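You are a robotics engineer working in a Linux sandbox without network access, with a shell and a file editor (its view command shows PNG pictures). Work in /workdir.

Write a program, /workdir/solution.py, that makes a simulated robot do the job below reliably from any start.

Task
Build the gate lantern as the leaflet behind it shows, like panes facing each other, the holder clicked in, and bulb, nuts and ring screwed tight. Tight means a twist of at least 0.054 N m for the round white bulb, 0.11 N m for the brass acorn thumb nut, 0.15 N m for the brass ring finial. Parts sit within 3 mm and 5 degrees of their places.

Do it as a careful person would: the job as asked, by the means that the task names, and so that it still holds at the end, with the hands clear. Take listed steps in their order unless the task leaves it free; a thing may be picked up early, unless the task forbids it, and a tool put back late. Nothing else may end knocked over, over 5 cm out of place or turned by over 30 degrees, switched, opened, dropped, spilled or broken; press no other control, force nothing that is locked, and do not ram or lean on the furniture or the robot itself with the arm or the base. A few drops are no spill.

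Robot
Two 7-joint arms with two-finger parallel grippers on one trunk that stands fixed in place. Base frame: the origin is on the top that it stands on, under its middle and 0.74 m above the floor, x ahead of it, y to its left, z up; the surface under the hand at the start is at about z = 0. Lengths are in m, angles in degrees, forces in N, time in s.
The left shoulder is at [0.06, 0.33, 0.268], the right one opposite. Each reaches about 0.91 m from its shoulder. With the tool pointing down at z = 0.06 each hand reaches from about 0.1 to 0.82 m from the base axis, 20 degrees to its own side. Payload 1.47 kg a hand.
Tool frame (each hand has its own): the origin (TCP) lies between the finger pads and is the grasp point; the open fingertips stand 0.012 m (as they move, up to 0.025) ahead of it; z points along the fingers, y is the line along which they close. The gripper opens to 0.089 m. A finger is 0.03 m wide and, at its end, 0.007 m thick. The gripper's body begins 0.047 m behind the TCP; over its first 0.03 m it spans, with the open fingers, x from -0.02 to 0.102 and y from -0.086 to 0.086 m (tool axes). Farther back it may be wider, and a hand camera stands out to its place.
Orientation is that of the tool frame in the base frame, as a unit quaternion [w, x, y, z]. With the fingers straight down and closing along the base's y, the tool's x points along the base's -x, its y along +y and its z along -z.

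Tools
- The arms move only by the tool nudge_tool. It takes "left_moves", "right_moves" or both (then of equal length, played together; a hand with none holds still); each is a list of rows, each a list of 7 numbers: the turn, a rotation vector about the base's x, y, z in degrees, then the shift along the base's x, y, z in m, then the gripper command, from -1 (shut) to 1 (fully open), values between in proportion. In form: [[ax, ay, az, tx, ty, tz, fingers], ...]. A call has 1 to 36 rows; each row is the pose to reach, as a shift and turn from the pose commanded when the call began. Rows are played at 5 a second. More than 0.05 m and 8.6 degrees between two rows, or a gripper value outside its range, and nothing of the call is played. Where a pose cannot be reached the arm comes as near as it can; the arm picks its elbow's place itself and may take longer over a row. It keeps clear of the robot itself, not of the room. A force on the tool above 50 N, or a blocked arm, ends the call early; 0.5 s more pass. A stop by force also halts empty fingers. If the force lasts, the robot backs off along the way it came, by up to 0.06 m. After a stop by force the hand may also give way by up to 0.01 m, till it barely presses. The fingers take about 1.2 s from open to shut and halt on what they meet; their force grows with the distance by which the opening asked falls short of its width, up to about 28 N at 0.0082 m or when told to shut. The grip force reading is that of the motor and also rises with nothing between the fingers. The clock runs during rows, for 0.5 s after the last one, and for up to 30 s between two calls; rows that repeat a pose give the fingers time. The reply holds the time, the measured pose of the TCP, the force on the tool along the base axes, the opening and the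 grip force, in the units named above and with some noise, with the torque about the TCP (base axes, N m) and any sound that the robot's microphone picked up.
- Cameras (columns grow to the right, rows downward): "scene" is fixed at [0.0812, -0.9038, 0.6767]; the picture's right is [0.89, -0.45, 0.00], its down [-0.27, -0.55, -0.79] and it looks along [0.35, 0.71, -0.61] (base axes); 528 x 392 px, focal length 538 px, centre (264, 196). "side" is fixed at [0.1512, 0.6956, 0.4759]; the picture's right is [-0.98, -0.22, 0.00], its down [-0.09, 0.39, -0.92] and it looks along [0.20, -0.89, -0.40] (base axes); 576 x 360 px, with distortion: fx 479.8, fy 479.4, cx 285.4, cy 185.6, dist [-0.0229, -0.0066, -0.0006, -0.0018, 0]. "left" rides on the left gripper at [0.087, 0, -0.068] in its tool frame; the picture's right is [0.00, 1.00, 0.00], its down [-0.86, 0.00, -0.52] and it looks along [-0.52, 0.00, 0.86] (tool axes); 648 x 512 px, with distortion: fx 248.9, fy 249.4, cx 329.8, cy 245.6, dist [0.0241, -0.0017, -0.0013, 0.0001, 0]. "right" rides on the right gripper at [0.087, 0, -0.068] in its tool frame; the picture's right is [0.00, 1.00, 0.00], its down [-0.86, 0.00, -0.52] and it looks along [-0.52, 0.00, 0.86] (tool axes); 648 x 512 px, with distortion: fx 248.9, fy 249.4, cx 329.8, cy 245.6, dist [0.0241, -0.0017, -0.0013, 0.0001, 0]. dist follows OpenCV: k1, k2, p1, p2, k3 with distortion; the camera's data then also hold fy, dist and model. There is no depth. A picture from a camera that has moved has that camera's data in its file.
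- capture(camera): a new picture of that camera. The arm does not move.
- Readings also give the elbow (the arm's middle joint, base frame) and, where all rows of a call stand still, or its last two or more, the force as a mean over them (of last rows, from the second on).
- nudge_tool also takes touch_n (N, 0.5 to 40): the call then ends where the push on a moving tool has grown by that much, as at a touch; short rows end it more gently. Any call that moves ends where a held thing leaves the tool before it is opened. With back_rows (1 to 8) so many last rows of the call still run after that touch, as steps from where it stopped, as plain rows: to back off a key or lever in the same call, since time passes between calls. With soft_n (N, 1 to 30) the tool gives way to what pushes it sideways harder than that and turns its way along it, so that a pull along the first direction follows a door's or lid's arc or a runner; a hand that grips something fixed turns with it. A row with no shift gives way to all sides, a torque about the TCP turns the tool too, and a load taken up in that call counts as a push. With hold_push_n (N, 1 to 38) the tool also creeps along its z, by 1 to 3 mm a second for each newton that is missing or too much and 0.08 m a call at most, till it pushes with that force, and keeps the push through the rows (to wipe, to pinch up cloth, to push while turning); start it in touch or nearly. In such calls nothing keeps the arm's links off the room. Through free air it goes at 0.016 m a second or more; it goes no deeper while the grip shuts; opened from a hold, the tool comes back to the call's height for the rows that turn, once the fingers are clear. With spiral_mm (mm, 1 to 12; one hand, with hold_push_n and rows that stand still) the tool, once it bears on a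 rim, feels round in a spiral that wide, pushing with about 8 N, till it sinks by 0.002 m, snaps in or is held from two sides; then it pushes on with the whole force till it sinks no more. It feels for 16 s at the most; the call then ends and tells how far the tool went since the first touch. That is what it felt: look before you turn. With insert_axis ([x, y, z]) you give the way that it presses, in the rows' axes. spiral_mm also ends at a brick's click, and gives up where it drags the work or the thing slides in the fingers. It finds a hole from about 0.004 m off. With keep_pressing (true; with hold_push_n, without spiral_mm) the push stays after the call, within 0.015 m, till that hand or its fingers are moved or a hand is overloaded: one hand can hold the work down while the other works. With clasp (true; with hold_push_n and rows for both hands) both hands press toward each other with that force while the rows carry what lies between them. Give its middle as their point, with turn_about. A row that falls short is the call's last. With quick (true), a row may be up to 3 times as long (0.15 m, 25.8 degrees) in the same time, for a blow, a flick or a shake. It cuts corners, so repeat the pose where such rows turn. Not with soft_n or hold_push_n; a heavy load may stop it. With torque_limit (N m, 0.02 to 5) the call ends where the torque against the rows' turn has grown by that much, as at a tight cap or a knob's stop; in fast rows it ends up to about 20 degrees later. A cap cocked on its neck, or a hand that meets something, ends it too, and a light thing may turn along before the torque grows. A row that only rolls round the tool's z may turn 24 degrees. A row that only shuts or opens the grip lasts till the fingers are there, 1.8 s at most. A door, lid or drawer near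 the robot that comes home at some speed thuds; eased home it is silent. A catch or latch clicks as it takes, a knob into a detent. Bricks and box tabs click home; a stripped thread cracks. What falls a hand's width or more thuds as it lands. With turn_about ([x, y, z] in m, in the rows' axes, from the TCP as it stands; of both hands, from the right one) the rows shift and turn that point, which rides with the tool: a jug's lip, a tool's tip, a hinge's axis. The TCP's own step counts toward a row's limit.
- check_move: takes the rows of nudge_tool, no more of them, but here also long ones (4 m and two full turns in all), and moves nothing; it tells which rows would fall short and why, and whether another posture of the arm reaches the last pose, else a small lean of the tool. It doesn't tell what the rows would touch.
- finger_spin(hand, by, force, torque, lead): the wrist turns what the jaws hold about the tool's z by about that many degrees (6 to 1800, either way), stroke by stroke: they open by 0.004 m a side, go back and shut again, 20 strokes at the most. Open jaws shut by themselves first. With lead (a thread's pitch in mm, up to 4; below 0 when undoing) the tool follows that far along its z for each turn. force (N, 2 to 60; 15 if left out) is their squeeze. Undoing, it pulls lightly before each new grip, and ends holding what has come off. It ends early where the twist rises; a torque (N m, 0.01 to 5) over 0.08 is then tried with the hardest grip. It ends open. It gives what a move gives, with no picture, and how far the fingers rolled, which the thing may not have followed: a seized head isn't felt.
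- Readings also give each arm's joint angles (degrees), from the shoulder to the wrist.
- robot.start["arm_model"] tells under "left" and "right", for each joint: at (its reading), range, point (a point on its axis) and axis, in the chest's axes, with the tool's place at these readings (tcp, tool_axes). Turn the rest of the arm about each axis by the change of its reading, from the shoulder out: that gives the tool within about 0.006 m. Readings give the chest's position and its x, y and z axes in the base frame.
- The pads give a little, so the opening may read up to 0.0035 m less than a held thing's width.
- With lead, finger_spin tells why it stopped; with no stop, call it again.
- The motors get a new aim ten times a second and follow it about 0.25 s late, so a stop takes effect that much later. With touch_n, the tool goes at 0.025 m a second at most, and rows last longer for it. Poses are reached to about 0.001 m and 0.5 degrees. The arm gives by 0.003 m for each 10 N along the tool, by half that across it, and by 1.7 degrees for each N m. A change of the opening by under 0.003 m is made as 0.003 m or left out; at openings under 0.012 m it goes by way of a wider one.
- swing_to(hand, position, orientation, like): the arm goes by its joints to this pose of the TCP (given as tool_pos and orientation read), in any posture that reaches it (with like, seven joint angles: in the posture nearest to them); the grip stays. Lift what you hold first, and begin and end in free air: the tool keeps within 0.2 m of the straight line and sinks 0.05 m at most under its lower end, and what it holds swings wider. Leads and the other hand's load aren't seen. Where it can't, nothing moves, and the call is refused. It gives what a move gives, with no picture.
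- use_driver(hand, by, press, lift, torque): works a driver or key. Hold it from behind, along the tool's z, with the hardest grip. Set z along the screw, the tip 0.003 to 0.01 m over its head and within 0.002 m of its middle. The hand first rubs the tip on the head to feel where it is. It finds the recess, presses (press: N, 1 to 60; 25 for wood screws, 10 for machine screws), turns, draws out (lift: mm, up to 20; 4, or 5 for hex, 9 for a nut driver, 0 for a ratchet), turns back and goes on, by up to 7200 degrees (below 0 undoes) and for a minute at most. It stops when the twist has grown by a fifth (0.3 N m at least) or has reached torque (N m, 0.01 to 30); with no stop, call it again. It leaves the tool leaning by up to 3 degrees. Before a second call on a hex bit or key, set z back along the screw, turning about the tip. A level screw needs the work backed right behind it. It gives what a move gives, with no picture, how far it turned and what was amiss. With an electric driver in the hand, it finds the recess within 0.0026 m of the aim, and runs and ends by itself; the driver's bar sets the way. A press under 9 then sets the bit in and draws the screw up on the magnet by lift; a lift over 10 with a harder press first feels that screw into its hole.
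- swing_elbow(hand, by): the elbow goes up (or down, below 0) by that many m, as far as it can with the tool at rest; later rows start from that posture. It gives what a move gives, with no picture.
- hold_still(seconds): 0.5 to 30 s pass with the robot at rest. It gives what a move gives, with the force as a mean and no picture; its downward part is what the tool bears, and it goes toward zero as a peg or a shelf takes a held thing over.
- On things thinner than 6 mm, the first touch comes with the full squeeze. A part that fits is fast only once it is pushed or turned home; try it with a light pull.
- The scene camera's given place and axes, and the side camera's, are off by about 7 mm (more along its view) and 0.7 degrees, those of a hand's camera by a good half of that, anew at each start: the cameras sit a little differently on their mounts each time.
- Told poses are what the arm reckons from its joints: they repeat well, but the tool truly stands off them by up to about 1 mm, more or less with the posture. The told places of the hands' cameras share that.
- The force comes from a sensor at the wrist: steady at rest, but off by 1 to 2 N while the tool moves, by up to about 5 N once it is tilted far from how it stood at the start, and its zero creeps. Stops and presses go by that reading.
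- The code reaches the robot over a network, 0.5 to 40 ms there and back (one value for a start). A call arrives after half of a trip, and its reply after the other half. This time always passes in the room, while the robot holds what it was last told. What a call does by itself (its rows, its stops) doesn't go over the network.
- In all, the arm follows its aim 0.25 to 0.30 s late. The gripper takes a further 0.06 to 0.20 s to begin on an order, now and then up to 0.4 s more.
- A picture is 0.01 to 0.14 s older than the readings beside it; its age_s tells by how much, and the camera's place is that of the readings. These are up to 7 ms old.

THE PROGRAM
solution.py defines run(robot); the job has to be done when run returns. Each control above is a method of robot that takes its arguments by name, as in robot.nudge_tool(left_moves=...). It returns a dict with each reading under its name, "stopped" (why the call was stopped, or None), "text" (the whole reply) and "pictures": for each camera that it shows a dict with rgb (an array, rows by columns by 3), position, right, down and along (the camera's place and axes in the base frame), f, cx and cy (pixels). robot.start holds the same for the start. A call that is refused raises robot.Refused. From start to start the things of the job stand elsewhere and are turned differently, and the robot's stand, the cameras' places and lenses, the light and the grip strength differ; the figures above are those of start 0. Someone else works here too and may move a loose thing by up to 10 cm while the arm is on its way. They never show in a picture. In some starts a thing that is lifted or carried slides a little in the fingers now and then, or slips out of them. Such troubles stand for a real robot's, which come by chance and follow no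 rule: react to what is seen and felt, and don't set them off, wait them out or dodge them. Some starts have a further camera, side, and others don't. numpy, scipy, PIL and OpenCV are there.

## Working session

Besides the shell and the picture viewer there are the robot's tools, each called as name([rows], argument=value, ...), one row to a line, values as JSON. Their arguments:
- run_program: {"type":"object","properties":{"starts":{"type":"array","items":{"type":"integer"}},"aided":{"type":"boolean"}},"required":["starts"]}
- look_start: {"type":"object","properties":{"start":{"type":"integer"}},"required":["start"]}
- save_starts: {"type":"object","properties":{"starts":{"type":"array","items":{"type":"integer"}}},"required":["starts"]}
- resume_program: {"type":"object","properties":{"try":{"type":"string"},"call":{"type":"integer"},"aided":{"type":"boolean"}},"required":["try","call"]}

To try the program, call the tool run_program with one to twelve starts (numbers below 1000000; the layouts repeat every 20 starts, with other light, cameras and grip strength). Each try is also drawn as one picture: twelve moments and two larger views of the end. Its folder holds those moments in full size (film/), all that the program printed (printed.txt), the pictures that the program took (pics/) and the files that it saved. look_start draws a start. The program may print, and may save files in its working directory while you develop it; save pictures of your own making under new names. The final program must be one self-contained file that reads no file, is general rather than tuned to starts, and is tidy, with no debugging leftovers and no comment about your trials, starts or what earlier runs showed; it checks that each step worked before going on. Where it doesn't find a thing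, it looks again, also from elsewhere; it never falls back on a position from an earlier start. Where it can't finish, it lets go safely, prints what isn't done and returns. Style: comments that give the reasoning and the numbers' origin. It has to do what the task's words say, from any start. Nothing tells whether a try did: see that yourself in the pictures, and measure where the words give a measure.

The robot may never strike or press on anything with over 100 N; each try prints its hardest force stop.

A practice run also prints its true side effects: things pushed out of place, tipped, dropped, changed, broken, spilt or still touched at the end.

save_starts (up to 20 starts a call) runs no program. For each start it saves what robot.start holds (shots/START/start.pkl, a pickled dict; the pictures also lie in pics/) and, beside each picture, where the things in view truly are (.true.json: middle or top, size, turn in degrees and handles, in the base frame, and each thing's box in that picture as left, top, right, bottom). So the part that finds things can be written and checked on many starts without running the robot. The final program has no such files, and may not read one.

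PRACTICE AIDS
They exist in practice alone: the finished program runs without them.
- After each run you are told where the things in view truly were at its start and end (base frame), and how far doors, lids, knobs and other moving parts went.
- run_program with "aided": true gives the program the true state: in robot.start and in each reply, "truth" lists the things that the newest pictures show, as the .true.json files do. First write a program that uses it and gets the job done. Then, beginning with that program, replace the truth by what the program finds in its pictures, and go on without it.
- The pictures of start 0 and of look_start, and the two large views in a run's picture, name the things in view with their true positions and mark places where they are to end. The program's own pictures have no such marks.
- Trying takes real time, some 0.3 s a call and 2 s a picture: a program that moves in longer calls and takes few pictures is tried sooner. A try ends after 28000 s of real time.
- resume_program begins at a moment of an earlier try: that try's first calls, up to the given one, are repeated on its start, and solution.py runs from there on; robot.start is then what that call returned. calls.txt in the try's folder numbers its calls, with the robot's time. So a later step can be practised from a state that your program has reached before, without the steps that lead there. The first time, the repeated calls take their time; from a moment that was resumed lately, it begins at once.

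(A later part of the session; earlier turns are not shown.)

```bash
cd /workdir && wc -l src/*.py && ls dev && ls runs | tail -20 && cat dev/build.py dev/harness.py dev/r3.py
```

```text
   153 src/10_geometry.py
    50 src/20_gripper.py
   223 src/30_vision.py
   133 src/35_parts.py
   175 src/40_finding.py
   128 src/45_grips.py
   166 src/50_hand.py
   186 src/60_site.py
   622 src/70_builder.py
  1836 total
ba.py
base.py
build.py
c1.py
c2.py
c3.py
cal0.pkl
cal1.pkl
d1.py
dims.py
e1.py
e2.py
e3.py
e4.py
e5.py
e6.py
e60.py
e61.py
e62.py
e63.py
e64.py
e65.py
e7.py
ed.py
ex0.pkl
ex1.pkl
f1.py
f2.py
f3.py
f4.py
f5.py
g1.py
g2.py
g3.py
harness.py
j1.py
l1.py
lib.py
m1.py
m2.py
m3.py
m4.py
m5.py
m6.py
models.py
mouths.pkl
mouths2.pkl
n1.py
n2.py
n3.py
o1.txt
o2.txt
p1.py
p2.py
q1.py
q2.py
q3.py
q4.py
q5.py
q6.py
q7.py
r1.py
r10.py
r11.py
r2.py
r3.py
r4.py
r5.py
r6.py
r7.py
r8.py
r9.py
r_survey.py
rings.pkl
s1.py
s2.py
show.py
src_027
src_037
src_042
sv
t1.py
t10.py
t11.py
t12.py
t13.py
t14.py
t15.py
t16.py
t17.py
t18.py
t19.py
t2.py
t20.py
t21.py
t22.py
t3.py
t4.py
t5.py
t6.py
t7.py
t8.py
t9.py
tints.pkl
w1.py
w2.py
042_start69
042_start70
042_start71
042_start75
042_start77
042_start83
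042_start86
042_start92
043_start80
043_start81
043_start84
043_start85
043_start87
043_start93
044_start80
045_start80
046_start80
047_start80
048_start80
049_start80
"""build.py [dev_run.py [state.pkl]]"""
import glob,sys,base64,zlib
src=''.join(open(f).read() for f in sorted(glob.glob('/workdir/src/*.py')))
if len(sys.argv)>1:
    src+='\n\n'+open('/workdir/dev/harness.py').read()
    if len(sys.argv)>2: src+='\nimport base64,zlib\nSTATE=pickle.loads(zlib.decompress(base64.b64decode(%r)))\n'%base64.b64encode(zlib.compress(open(sys.argv[2],'rb').read()))
    else: src+='\nSTATE=None\n'
    src+=open(sys.argv[1]).read()
open('/workdir/solution.py','w').write(src)
compile(src,'solution.py','exec')
import pickle, os, time, traceback, sys
class Proxy:
    def __init__(s,robot,n=0): s.r=robot; s.start=robot.start; s.Refused=robot.Refused; s.n=n; s.verbose=True
    def __getattr__(s,name):
        if name.startswith('__'): raise AttributeError(name)
        def f(**kw):
            s.n+=1
            rep=getattr(s.r,name)(**kw)
            if name=='capture': print(f'   [{s.n}] capture {kw["camera"]}'); return rep
            if name=='check_move': print(f'   [{s.n}] check',rep['text'][:300].replace('\n',' ')); return rep
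            h=kw.get('hand') or ('left' if 'left_moves' in kw else 'right')
            opts={k:v for k,v in kw.items() if not k.endswith('moves') and k!='hand'}
            rows=kw.get(h+'_moves'); known=('time','left_','right_','chest')
            extra=' '.join(l for l in rep['text'].split('\n') if l.strip() and not l.startswith(known) and 'joints allow' not in l)
            extra=extra.replace("the force on the tool changed by as much as was asked; the commanded pose now lies on the row's line, as far along as the tool got",'TOUCH').replace(' (left hand)','').replace(' (right hand)','')
            print(f'   [{s.n}] t={rep["time"]:.1f} {name[:5]} {h[0]} {len(rows) if rows else ""} {opts or ""} p={(np.array(rep[h+"_tool_pos"])*1000).round(1).tolist()} F={rep[h+"_wrist_force"]} Mz={rep[h+"_moment"][2]} w={rep[h+"_opening"]*1000:.1f}/{rep[h+"_grasp_force"]} j={np.round(rep[h+"_joint angles"]).astype(int).tolist()} ez={rep[h+"_elbow"][2]:.2f} {extra[:400]}')
            if 'truth' in rep and BUILDER: watch(BUILDER[0],rep,h)
            return rep
        return f
BUILDER=[]; LAST={}
KEY={'lamp holder':'holder','reflector':'reflector','bulb':'white bulb','post':'post','amber pane':'amber','opal pane':'opal','top frame':'frame','nut':'nut','roof':'roof','rain disc':'disc','ring finial':'finial'}
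def watch(b,rep,h):
    hand=[x for x in b.hands if x.name==h][0]; L=hand.load
    if 'DROP' in LAST and LAST['DROP'][0]>0:
        LAST['DROP'][0]-=1; tr=[t for t in rep['truth'] if KEY[LAST['DROP'][1]] in t['name']]
        if LAST['DROP'][0]%6==0: print('    FELL',[(t['centre'],t['yaw'],t['tilt']) for t in tr])
    if not L: LAST.pop(h,None); return
    w,x,y,z=rep[h+'_orientation']; T=pose(rep[h+'_tool_pos']+hand.bias,Rotation.from_quat([x,y,z,w]).as_matrix())
    tr=[t for t in rep['truth'] if KEY[L.kind.name] in t['name']]
    if 'left the tool' in rep['text']: LAST['DROP']=[19,L.kind.name]; print('Trouble-DROP',L.kind.name,'tool',T[:3,3].round(3),'foot z',round((T@L.T)[2,3],3))
    if not tr: return
    mid=apply(T@L.T,L.kind.middle); t=min(tr,key=lambda t:np.linalg.norm(t['centre']-mid))
    if np.linalg.norm(t['centre']-mid)>0.03: return
    off=apply(inv(T),t['centre'])/MM; tilt=t['tilt']-angle_between((T@L.T)[:3,2],Z)
    if h in LAST and LAST[h][0] is L and (abs(off-LAST[h][1])>(4.5,4.5,2)).any() and not L.on_guide+(L.kind in THREADS)==2: print('Trouble-SLIDE',L.kind.name,(off-LAST[h][1]).round(1),'tilt',t['tilt'],'foot z',round((T@L.T)[2,3],3))
    LAST[h]=(L,off)
KINDS={k.name:k for k in list(globals().values()) if isinstance(k,Kind)}
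def save_state(b,robot,tag):
    s=b.site
    st=dict(v=2,n=robot.n,hands=[dict(mount=h.mount,wood=h.wood,bias=h.bias,aim=h.aim,command=h.command,load=h.load and (h.load.kind.name,h.load.grip.__dict__,h.load.T,h.load.home)) for h in b.hands],
      site=dict(board=s.board,half=s.half,fixtures=s.fixtures.astype(np.float32),plugs=np.packbits(s.plugs),shape=s.plugs.shape,T=s.lantern.T,loose=[(t.kind.name,t.T) for t in s.loose],filled=[(SEATS.index(q),T) for q,T in s.filled.items()]))
    pickle.dump(st,open(f'state_{tag}.pkl','wb')); print(f'STATE {tag} at call {robot.n}')
def load_state(b,st):
    for h,d in zip(b.hands,st['hands']):
        h.mount,h.wood,h.bias,h.aim,h.command=d['mount'],d['wood'],d['bias'],d['aim'],d['command']; h.read(h.robot.start)
        if d['load']:
            g=Grip(np.eye(4),0.01); g.__dict__.update(d['load'][1]); g.straight=g; h.load=Load(KINDS[d['load'][0]],g,(d['load']+(None,))[3]); h.load.T=d['load'][2]
    d=st['site']; s=b.site=Site.__new__(Site); s.board,s.half,s.fixtures=d['board'],d['half'],d['fixtures']
    s.plugs=np.unpackbits(d['plugs'])[:d['shape'][0]*d['shape'][1]].reshape(d['shape'])>0; s.grid=Survey([]).grid
    s.lantern=Thing(BASE,d['T']); s.filled={}; s.loose=[Thing(KINDS[k],T) for k,T in d['loose']]
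    Q=np.eye(4) if 'v' in st else pose(R=turn(Z,90))
    for t in s.loose: t.T=t.T@Q if t.kind in PANES else t.T
    for i,T in d['filled']: s.fill(SEATS[i],T@Q if SEATS[i].kind in PANES else T)
_look=Hand.look
def look(self):
    aim,p=self.aim,self.p; v=_look(self)
    if 0: print('      cam-aim',((v.tool-aim)[:3,3]*1000).round(2),rotvec(v.tool[:3,:3]@aim[:3,:3].T).round(2),'bias',(self.bias*1000).round(2))
    LOOKS.append(dict(n=self.robot.n,hand=self.name,mount=self.mount,opening=self.opening,wood=self.wood,load=self.load and (self.load.kind.name,self.load.T)))
    pickle.dump(LOOKS,open('looks.pkl','wb'))
    return v
Hand.look=look; LOOKS=[]
def begin(robot):
    robot=Proxy(robot,STATE['n'] if STATE else 0); b=Builder(robot); BUILDER.append(b)
    if STATE: load_state(b,STATE)
    return robot,b

def instrument(b,robot):
    _fit,_fetch=b.fit_part,b.fetch
    def fit_part(seat):
        i=SEATS.index(seat); save_state(b,robot,f'{i}_{robot.n}'); print('== SEAT',i,seat.kind.name); return _fit(seat)
    b.fit_part=fit_part
_run=run
_print=print; _LOG=open('log.txt','w',buffering=1)
def print(*a,**k):
    _print(*a,**k,file=_LOG)
    if a and isinstance(a[0],str) and a[0].startswith(('Trouble','GIVE','The ','Giving')): _print(*a,**k)
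def run(robot):
    robot,b=begin(robot); instrument(b,robot)
    try:
        if not STATE: b.persist(b.get_bearings)
        for seat in SEATS:
            if seat not in b.site.filled: b.persist(b.fit_part,seat)
        print('The lantern is built.')
    except Trouble as t: print('GIVE UP',t)
    b.clear_hands()
```

```bash
cd /workdir && cp -r src dev/src_050 && python dev/build.py dev/r3.py && cat src/10_geometry.py src/20_gripper.py src/30_vision.py
```

```text
import copy
import itertools
from contextlib import contextmanager
from functools import cached_property, lru_cache

import cv2
import numpy as np
from scipy import ndimage
from scipy.optimize import least_squares
from scipy.spatial import cKDTree
from scipy.spatial.transform import Rotation

MM = 0.001
X, Y, Z = np.eye(3)


# ---------------------------------------------------------------- poses

def turn(axis, degrees):
    return Rotation.from_rotvec(np.asarray(axis, float) * degrees, degrees=True).as_matrix()


def pose(p=(0, 0, 0), R=np.eye(3)):
    T = np.eye(4)
    T[:3, :3], T[:3, 3] = R, p
    return T


def inv(T):
    return pose(-T[:3, :3].T @ T[:3, 3], T[:3, :3].T)


def apply(T, points):
    return np.asarray(points, float) @ T[:3, :3].T + T[:3, 3]


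def shifted(T, d):
    return pose(T[:3, 3] + d, T[:3, :3])


def raised(T, height):
    return shifted(T, Z * height)


def backed(T, distance):
    """A tool's pose drawn back along its own z."""
    return shifted(T, -T[:3, 2] * distance)


def unit(v):
    v = np.asarray(v, float)
    return v / np.maximum(np.linalg.norm(v, axis=-1, keepdims=True), 1e-12)


def rotvec(R):
    return Rotation.from_matrix(R).as_rotvec(degrees=True)


def apart(A, B):
    """The angle between two poses."""
    return float(np.linalg.norm(rotvec(A[:3, :3] @ B[:3, :3].T)))


def wrap(angle, period=360):
    return (angle + period / 2) % period - period / 2


def heading(v):
    return float(np.degrees(np.arctan2(v[1], v[0])))


def angle_between(a, b):
    return float(np.degrees(np.arccos(np.clip(unit(a) @ unit(b), -1, 1))))


def swing(a, b):
    """The smallest rotation that takes direction a to direction b."""
    return turn(unit(np.cross(a, b)), angle_between(a, b))


# ---------------------------------------------------------------- shapes

class Mesh:
    """Edges (two ends and the two faces' normals) and triangles of a solid."""

    def __init__(self, ends, normals, tris, tri_normals):
        self.ends, self.normals, self.tris, self.tri_normals = ends, normals, tris, tri_normals
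        # Faces that meet at over 23 degrees show a line even where both are in view.
        self.crease = (normals[:, 0] * normals[:, 1]).sum(1) < np.cos(np.radians(23))

    def __add__(self, other):
        return Mesh(*(np.concatenate(pair) for pair in zip(self.arrays(), other.arrays())))

    def arrays(self):
        return self.ends, self.normals, self.tris, self.tri_normals

    def at(self, T):
        R = T[:3, :3]
        return Mesh(apply(T, self.ends), self.normals @ R.T, apply(T, self.tris), self.tri_normals @ R.T)

    def skin(self, spacing=2.5 * MM):
        """Points all over the faces, one in each cube of that size."""
        clouds = []
        for tri in self.tris:
            n = int(np.linalg.norm(tri - tri[[1, 2, 0]], axis=1).max() / spacing) + 1
            u, v = np.triu_indices(n + 1)
            clouds.append(np.c_[u, v - u, n - v] / n @ tri)
        points = np.concatenate([self.tris.reshape(-1, 3)] + clouds)
        return points[np.unique((points / spacing).round(), axis=0, return_index=True)[1]]


def loft(rings):
    """A skin over closed rings of points (mm), anticlockwise, listed from below round the outside."""
    p = np.asarray(rings, float) * MM
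    q = np.roll(p, -1, axis=1)
    normal = unit(np.cross(q[1:] - p[:-1], p[1:] - q[:-1]))
    for band in normal:
        if np.all(np.abs(band[:, 2]) > 0.9999):     # a flat cap, also over a grooved outline
            band[:] = Z * np.sign(band[:, 2].sum())
    ends = np.concatenate([np.stack([p[1:-1], q[1:-1]], 2), np.stack([q[:-1], q[1:]], 2)]).reshape(-1, 2, 3)
    sides = np.concatenate([np.stack([normal[:-1], normal[1:]], 2),
                            np.stack([normal, np.roll(normal, -1, axis=1)], 2)]).reshape(-1, 2, 3)
    tris = np.concatenate([np.stack([p[:-1], q[:-1], q[1:]], 2), np.stack([p[:-1], q[1:], p[1:]], 2)]).reshape(-1, 3, 3)
    real = np.linalg.norm(ends[:, 0] - ends[:, 1], axis=1) > 1e-7
    solid = np.linalg.norm(np.cross(tris[:, 1] - tris[:, 0], tris[:, 2] - tris[:, 0]), axis=1) > 1e-12
    return Mesh(ends[real], sides[real], tris[solid], np.tile(normal.reshape(-1, 3), (2, 1))[solid])


def lathe(profile, sides=32):
    """A solid from its (radius, height) outline in mm; with few sides the radius is that of the flats."""
    a = (np.arange(sides) + 0.5) * 2 * np.pi / sides
    k = 1 / np.cos(np.pi / sides) if sides <= 8 else 1 / np.cos(np.pi / sides) ** 0.5
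    return loft([np.c_[k * r * np.cos(a), k * r * np.sin(a), np.full(sides, z)] for r, z in profile])


def prism(outline, z0, z1):
    o = np.asarray(outline, float)
    mid = o * 0 + o.mean(0)
    return loft([np.c_[xy, np.full(len(o), z)] for xy, z in ((mid, z0), (o, z0), (o, z1), (mid, z1))])


def box(x0, x1, y0, y1, z0, z1):
    return prism([(x0, y0), (x1, y0), (x1, y1), (x0, y1)], z0, z1)


def bore(radius, z):
    """The mouth of a hole in a level face."""
    return lathe([(radius + 0.01, z), (radius, z), (radius, z - 0.01)], 20)


def fourfold(mesh):
    copies = [mesh.at(pose(R=turn(Z, a))) for a in (0, 90, 180, 270)]
    return sum(copies[1:], copies[0])


# ---------------------------------------------------------------- the gripper's shape

WIDEST = 88.8 * MM
CAMERA_SEAT = pose([0.087, 0, -0.068], np.array([[0, 1, 0], [-0.8549, 0, -0.5188], [-0.5188, 0, 0.8549]]).T)


def fingertip(opening):
    """How far the fingertips stand ahead of the TCP: 12 mm when open, up to 25 mm on their 55 mm links."""
    return -0.030 + np.sqrt(0.055 ** 2 - (0.0355 - (WIDEST - opening) / 2) ** 2)


def gripper_boxes(opening):
    """Boxes (mm, tool frame) round pads, finger backs, knuckles, body and camera, measured on side views."""
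    y, t = opening / MM / 2, fingertip(opening) / MM
    finger = [(-15, 15, y, y + 7, t - 42, t), (-9, 9, y, y + 13, t - 42, t - 9),
              (-16, 16, y + 1, y + 28, t - 56, t - 42), (-16, 16, y + 1, y + 49, t - 95, t - 56)]
    mirrored = [(x0, x1, -y1, -y0, z0, z1) for x0, x1, y0, y1, z0, z1 in finger]
    return finger + mirrored + [(-22, 22, -53, 53, -80, -47), (-38, 38, -53, 53, -190, -80),
                                (-56, -33, -14, 14, -120, -83), (70, 108, -12, 12, -102, -58)]


def gripper_mesh(opening):
    boxes = [box(*b) for b in gripper_boxes(opening)]
    return sum(boxes[1:], boxes[0])


@lru_cache(maxsize=32)
def gripper_points(opening):
    """Points on the gripper's boxes, about 5 mm apart."""
    clouds = []
    for b in gripper_boxes(opening):
        axes = [np.linspace(lo, hi, int((hi - lo) / 5) + 2) for lo, hi in zip(b[::2], b[1::2])]
        grid = np.stack(np.meshgrid(*axes, indexing='ij'), -1)
        skin = np.ones(grid.shape[:3], bool)
        skin[1:-1, 1:-1, 1:-1] = False
        clouds.append(grid[skin])
    return np.concatenate(clouds) * MM


def down(facing):
    """The tool pointing straight down, its camera on the side that this heading names."""
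    return turn(Z, facing) @ np.diag([1.0, -1.0, -1.0])


def lean_and_facing(R):
    """A tool's orientation as down(facing) followed by a lean (rotation vector)."""
    lean = swing(-Z, R[:, 2])
    return rotvec(lean), heading(lean.T @ R[:, 0])


# ---------------------------------------------------------------- pictures

def ramp(value, start, end):
    return np.clip((value - start) / (end - start), 0, 1)


def sample(image, uv):
    """Values of an image at pixel positions of any shape; zero outside."""
    flat = np.asarray(uv, np.float32).reshape(-1, 2)
    padded = np.resize(flat, (len(flat) // 1024 + 1, 1024, 2))      # OpenCV takes no long single row
    values = cv2.remap(image, padded, None, cv2.INTER_LINEAR).reshape(-1, *image.shape[2:])
    return values[:len(flat)].reshape(*np.shape(uv)[:-1], *image.shape[2:])


class View:
    """A hand camera's picture, with the camera's pose: the told one times the error of its mount."""

    def __init__(self, picture, mount, opening):
        axes = np.array([picture['right'], picture['down'], picture['along']], float).T
        self.told = pose(picture['position'], Rotation.from_matrix(axes).as_matrix())
        self.tool = self.told @ inv(CAMERA_SEAT)
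        self.focal = np.array([picture['f'], picture.get('fy', picture['f'])], float)
        self.centre = np.array([picture['cx'], picture['cy']], float) - 0.5     # told from the first pixel's corner
        self.dist = np.asarray(picture.get('dist', np.zeros(5)), float)
        self.smooth = cv2.GaussianBlur(np.asarray(picture['rgb'], np.float32), (0, 0), 0.6)
        self.opening, self.wood = opening, None
        self.remount(mount)

    def remount(self, mount):
        self.T = self.told @ mount
        self.free = self.beside_gripper(margin=9 if np.array_equal(mount, np.eye(4)) else 2)

    @property
    def eye(self):
        return self.T[:3, 3]

    def beside_gripper(self, margin):
        """The pixels that the own fingers and the gripper's body (the lowest sixth) leave free."""
        covered = np.zeros(self.smooth.shape[:2], np.uint8)
        for b in gripper_boxes(self.opening)[:8]:
            corners = np.array(list(itertools.product(b[:2], b[2:4], b[4:]))) * MM
            cv2.fillConvexPoly(covered, cv2.convexHull(self.project(apply(self.tool, corners)).round().astype(int)), 1)
        covered[len(covered) * 5 // 6:] = 1
        return cv2.dilate(covered, np.ones((2 * margin + 1,) * 2)) == 0

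    def past(self, points):
        """This view without the pixels that a thing covers, given by points on its faces."""
        view, covered = copy.copy(self), np.zeros(self.free.shape, np.uint8)
        uv = self.project(points)
        covered[tuple(uv[self.inside(uv), ::-1].round().astype(int).T)] = 1
        view.free = self.free & (cv2.morphologyEx(covered, cv2.MORPH_CLOSE, np.ones((11, 11))) == 0)
        return view

    def project(self, points):
        """Pixel columns and rows; points behind the camera or far aside land outside the picture."""
        c = apply(inv(self.T), points)
        depth = np.maximum(c[..., 2], 1e-6)
        x, y = np.clip(c[..., 0] / depth, -2, 2), np.clip(c[..., 1] / depth, -2, 2)
        k1, k2, p1, p2, k3 = self.dist
        r2 = x * x + y * y
        k = 1 + r2 * (k1 + r2 * (k2 + r2 * k3))
        bent = np.stack([x * k + 2 * p1 * x * y + p2 * (r2 + 2 * x * x),
                         y * k + p1 * (r2 + 2 * y * y) + 2 * p2 * x * y], -1)
        return bent * self.focal + self.centre

    def inside(self, uv):
        return np.all((uv > 3) & (uv < np.array(self.free.shape[::-1]) - 4), axis=-1)

    def sees(self, points):
        uv = self.project(points)
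        return self.inside(uv) & (sample(self.free.view(np.uint8), uv) > 0)

    def hidden(self, points, mesh, slack=0.7 * MM):
        """Which points lie behind a face of the mesh."""
        towards = ((self.eye - mesh.tris[:, 0]) * mesh.tri_normals).sum(1) > 0
        tris = (mesh.tris[towards] - self.eye).astype(np.float32)
        ray = (points - self.eye).astype(np.float32)
        if not len(tris) or not len(ray):
            return np.zeros(len(ray), bool)
        # The ray's weights on the three corners: all positive inside, summing to over 1 behind.
        duals = np.cross(tris[:, [1, 2, 0]], tris[:, [2, 0, 1]])
        volume = (duals[:, 0] * tris[:, 0]).sum(1)
        duals = (duals / np.where(np.abs(volume) < 1e-14, 1e-14, volume)[:, None, None]).transpose(1, 2, 0).copy()
        limit = 1 + slack / np.linalg.norm(ray, axis=1, keepdims=True)
        behind = np.zeros(len(ray), bool)
        for k in range(0, len(ray), 64):
            a, b, c = (ray[k:k + 64] @ duals[i] for i in range(3))
            behind[k:k + 64] = ((a > 0) & (b > 0) & (c > 0) & (a + b + c > limit[k:k + 64])).any(1)
        return behind

    def outline(self, mesh, blockers=(), held=False, spacing=2.5):
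        """Points on the mesh's visible lines, some pixels apart, the lines' directions and, on its rim, the way out.
        A held thing may lie in front of the fingers, so there these count as one more blocker."""
        a, b = mesh.ends[:, 0], mesh.ends[:, 1]
        facing = np.einsum('ijk,ik->ij', mesh.normals, self.eye - (a + b) / 2) > 0
        drawn = np.flatnonzero((facing[:, 0] != facing[:, 1]) | (facing[:, 0] & mesh.crease))
        length = np.minimum(np.linalg.norm(self.project(a[drawn]) - self.project(b[drawn]), axis=1), 600) / spacing
        ends = np.cumsum(length)
        marks = np.arange(0.5, ends[-1], 1.0) if len(ends) else np.zeros(0)
        k = np.searchsorted(ends, marks)
        edge, t = drawn[k], 1 - (ends[k] - marks) / length[k]
        points = a[edge] + t[:, None] * (b - a)[edge]
        keep = self.inside(self.project(points)) if held else self.sees(points)
        for solid in (mesh, *blockers, *([gripper_mesh(self.opening).at(self.tool)] if held else [])):
            keep[keep] = ~self.hidden(points[keep], solid)
        edge = edge[keep]
        return points[keep], unit(b - a)[edge], mesh.normals[edge].sum(1) * (facing[edge, :1] != facing[edge, 1:])

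    def across(self, points, directions):
        """Pixels of the points, their lines' normals in the picture, and the pixels gained per metre of shift."""
        uv = self.project(points)
        normal = unit(self.project(points + 1e-4 * directions) - uv)[:, ::-1] * [1, -1]
        return uv, normal, np.stack([(self.project(points + 1e-4 * e) - uv) / 1e-4 for e in (X, Y, Z)], 1)

    def edges_near(self, uv, normal, reach):
        """For each point the offset (pixels along its normal) and strength of the best colour step within reach."""
        s = np.arange(-reach - 1.5, reach + 1.51, 0.5)
        line = uv[:, None] + s[None, :, None] * normal[:, None]
        tangent = (normal[:, ::-1] * [1, -1])[:, None]
        profile = sum(cv2.remap(self.smooth, (line + k * tangent).astype(np.float32), None, cv2.INTER_CUBIC,
                                borderMode=cv2.BORDER_REPLICATE) for k in (-1, 0, 1)) / 3
        step = np.linalg.norm(profile[:, 2:] - profile[:, :-2], axis=2)
        before, here, after = step[:, :-2], step[:, 1:-1], step[:, 2:]
        s = s[2:-2]
        merit = np.where((here >= before) & (here > after), np.sqrt(here) * np.exp(-0.7 * (s / reach) ** 2), 0)
        i = (np.arange(len(uv)), merit.argmax(1))
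        bend = np.minimum(before[i] - 2 * here[i] + after[i], -1e-6)
        offset = s[i[1]] + np.clip(0.25 * (before[i] - after[i]) / bend, -0.25, 0.25)
        return offset, np.where(merit[i] > 0, here[i], 0)

    @cached_property
    def grain(self):
        """The way that lines run at each pixel, as the cosine and sine of twice their normal's angle; short
        where the contrast is low. Clutter averages out to nothing in it."""
        gx, gy = (cv2.Sobel(self.smooth, cv2.CV_32F, *d) / 8 for d in ((1, 0), (0, 1)))
        xx, yy, xy = (cv2.GaussianBlur(product.sum(2), (0, 0), 0.8) for product in (gx * gx, gy * gy, gx * gy))
        return np.dstack([xx - yy, 2 * xy]) / (xx + yy + 7.0 ** 2)[..., None]

    def agreement(self, uv, normal):
        twice = np.stack([normal[:, 0] ** 2 - normal[:, 1] ** 2, 2 * normal[:, 0] * normal[:, 1]], 1)
        return (sample(self.grain, uv) * twice).sum(-1)

    def colour(self, name):
        """How well each pixel fits a material. The tints are logarithms of ratios to the board's wood, which
        takes out the light and the camera's cast; the limits lie between the materials' measured clusters."""
        red, light, blue = np.moveaxis(np.log(self.smooth / self.wood + 0.03), 2, 0)
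        red, blue = red - light, blue - light
        grey = ramp(blue, 0.05, 0.13) * ramp(red, -0.23, -0.19)
        return {'grey': lambda: grey * ramp(light, -0.5, -0.2),
                'white': lambda: grey * ramp(light, -0.22, 0.1),
                'black': lambda: np.maximum(grey * ramp(light, -0.12, -0.42), ramp(light, -0.9, -1.3) * ramp(red, 0.1, 0)),
                'copper': lambda: ramp(red, 0.12, 0.25) * ramp(blue + 1.3 * red, -0.05, 0.1),
                'brown': lambda: ramp(red, 0.03, 0.09) * ramp(red, 0.3, 0.2) * ramp(blue, -0.3, -0.2),
                'amber': lambda: ramp(blue, -0.1, -0.3) * ramp(blue + 1.3 * red, 0.05, -0.1) * ramp(red, 0, 0.1),
                'brass': lambda: ramp(blue, -0.06, -0.25) * ramp(blue + 1.3 * red, 0, -0.15) * ramp(red, -0.2, -0.1),
                'wood': lambda: ramp(np.hypot(red, blue), 0.12, 0.06),
                'vivid': lambda: ramp(np.maximum(np.abs(red), blue), 0.4, 0.55)}[name]().astype(np.float32)


# ---------------------------------------------------------------- fitting a shape to pictures

def moved(T, step, pivot):
    """T after a step (mm and degrees, along the pivot's axes) about the pivot."""
    return pivot @ pose(step[:3] * MM, turn(step[3:], 1)) @ inv(pivot) @ T


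def fit(mesh, T, views, pivot, spread, blockers=(), held_in=None, reaches=(4, 3, 2, 1.5, 1.5)):
    """The pose near T at which the mesh's lines lie on the pictures' edges.
    spread tells how far off T may be, in mm and degrees along the pivot's axes. Blur makes things look some
    0.4 pixels larger or smaller all round; that is a seventh unknown, or it would be taken for nearness."""
    total, prior = np.zeros(7), np.r_[spread, 0.4] ** -2.0
    for reach in reaches:
        A, b = np.diag(prior), -prior * total
        for view in views:
            points, directions, outward = view.outline(mesh.at(T), blockers, view is held_in)
            if len(points) < 5:
                continue
            uv, normal, rate = view.across(points, directions)
            rate = np.einsum('nij,nj->ni', rate, normal)
            grows = np.sign((rate * outward).sum(1))
            offset, strength = view.edges_near(uv + total[6] * grows[:, None] * normal, normal, reach)
            rate = rate @ pivot[:3, :3]
            J = np.c_[rate * MM, np.radians(np.cross(apply(inv(pivot), points), rate)), grows]
            # Faint and far-off edges count for little. Points on lines that run alike share their errors, so
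            # that any number of them tell no more than ten would: a short edge holds its own against a long one.
            trust = ramp(strength, 3, 28) ** 2
            degree = np.degrees(np.arctan2(*normal.T)).round().astype(int) % 180
            alike = ndimage.convolve1d(np.bincount(degree, trust, 180), np.ones(29), mode='wrap')[degree]
            weight = trust / (1 + (2.5 * offset / reach) ** 2) ** 2 / (1 + alike / 10) / 0.35 ** 2
            A += J.T @ (J * weight[:, None])
            b += J.T @ (weight * offset)
        step = np.linalg.solve(A, b)
        T, total = moved(T, step[:6], pivot), total + step
    return T


def likeness(mesh, T, views, shifts=np.zeros((1, 3)), blockers=(), held_in=None):
    """How well the mesh's lines run along the pictures' own, from 0 (clutter) to 1, for each shift of T."""
    total, count = np.zeros(len(shifts)), 0
    for view in views:
        points, directions, _ = view.outline(mesh.at(T), blockers, view is held_in)
        if len(points):
            uv, normal, rate = view.across(points, directions)
            total += view.agreement(uv + np.einsum('si,nij->snj', shifts, rate), normal).sum(1)
            count += len(points)
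    return total / max(count, 25)


def best_pose(mesh, poses, shifts, views, blockers=()):
    """The best looking of the poses, each tried with all the shifts. Where two look much alike, as the outline
    of a shiny part and a reflection in it can, the lesser shift wins."""
    cost = np.linalg.norm(shifts, axis=1)
    scores = np.array([likeness(mesh, T, views, shifts, blockers) for T in poses]) - 0.05 * cost / cost.max()
    i, j = np.unravel_index(scores.argmax(), scores.shape)
    return shifted(poses[i], shifts[j])


def patch(half, step):
    """Level shifts on a square grid."""
    s = np.arange(-half, half + step / 2, step)
    return np.array([(x, y, 0) for x in s for y in s]) * MM
```

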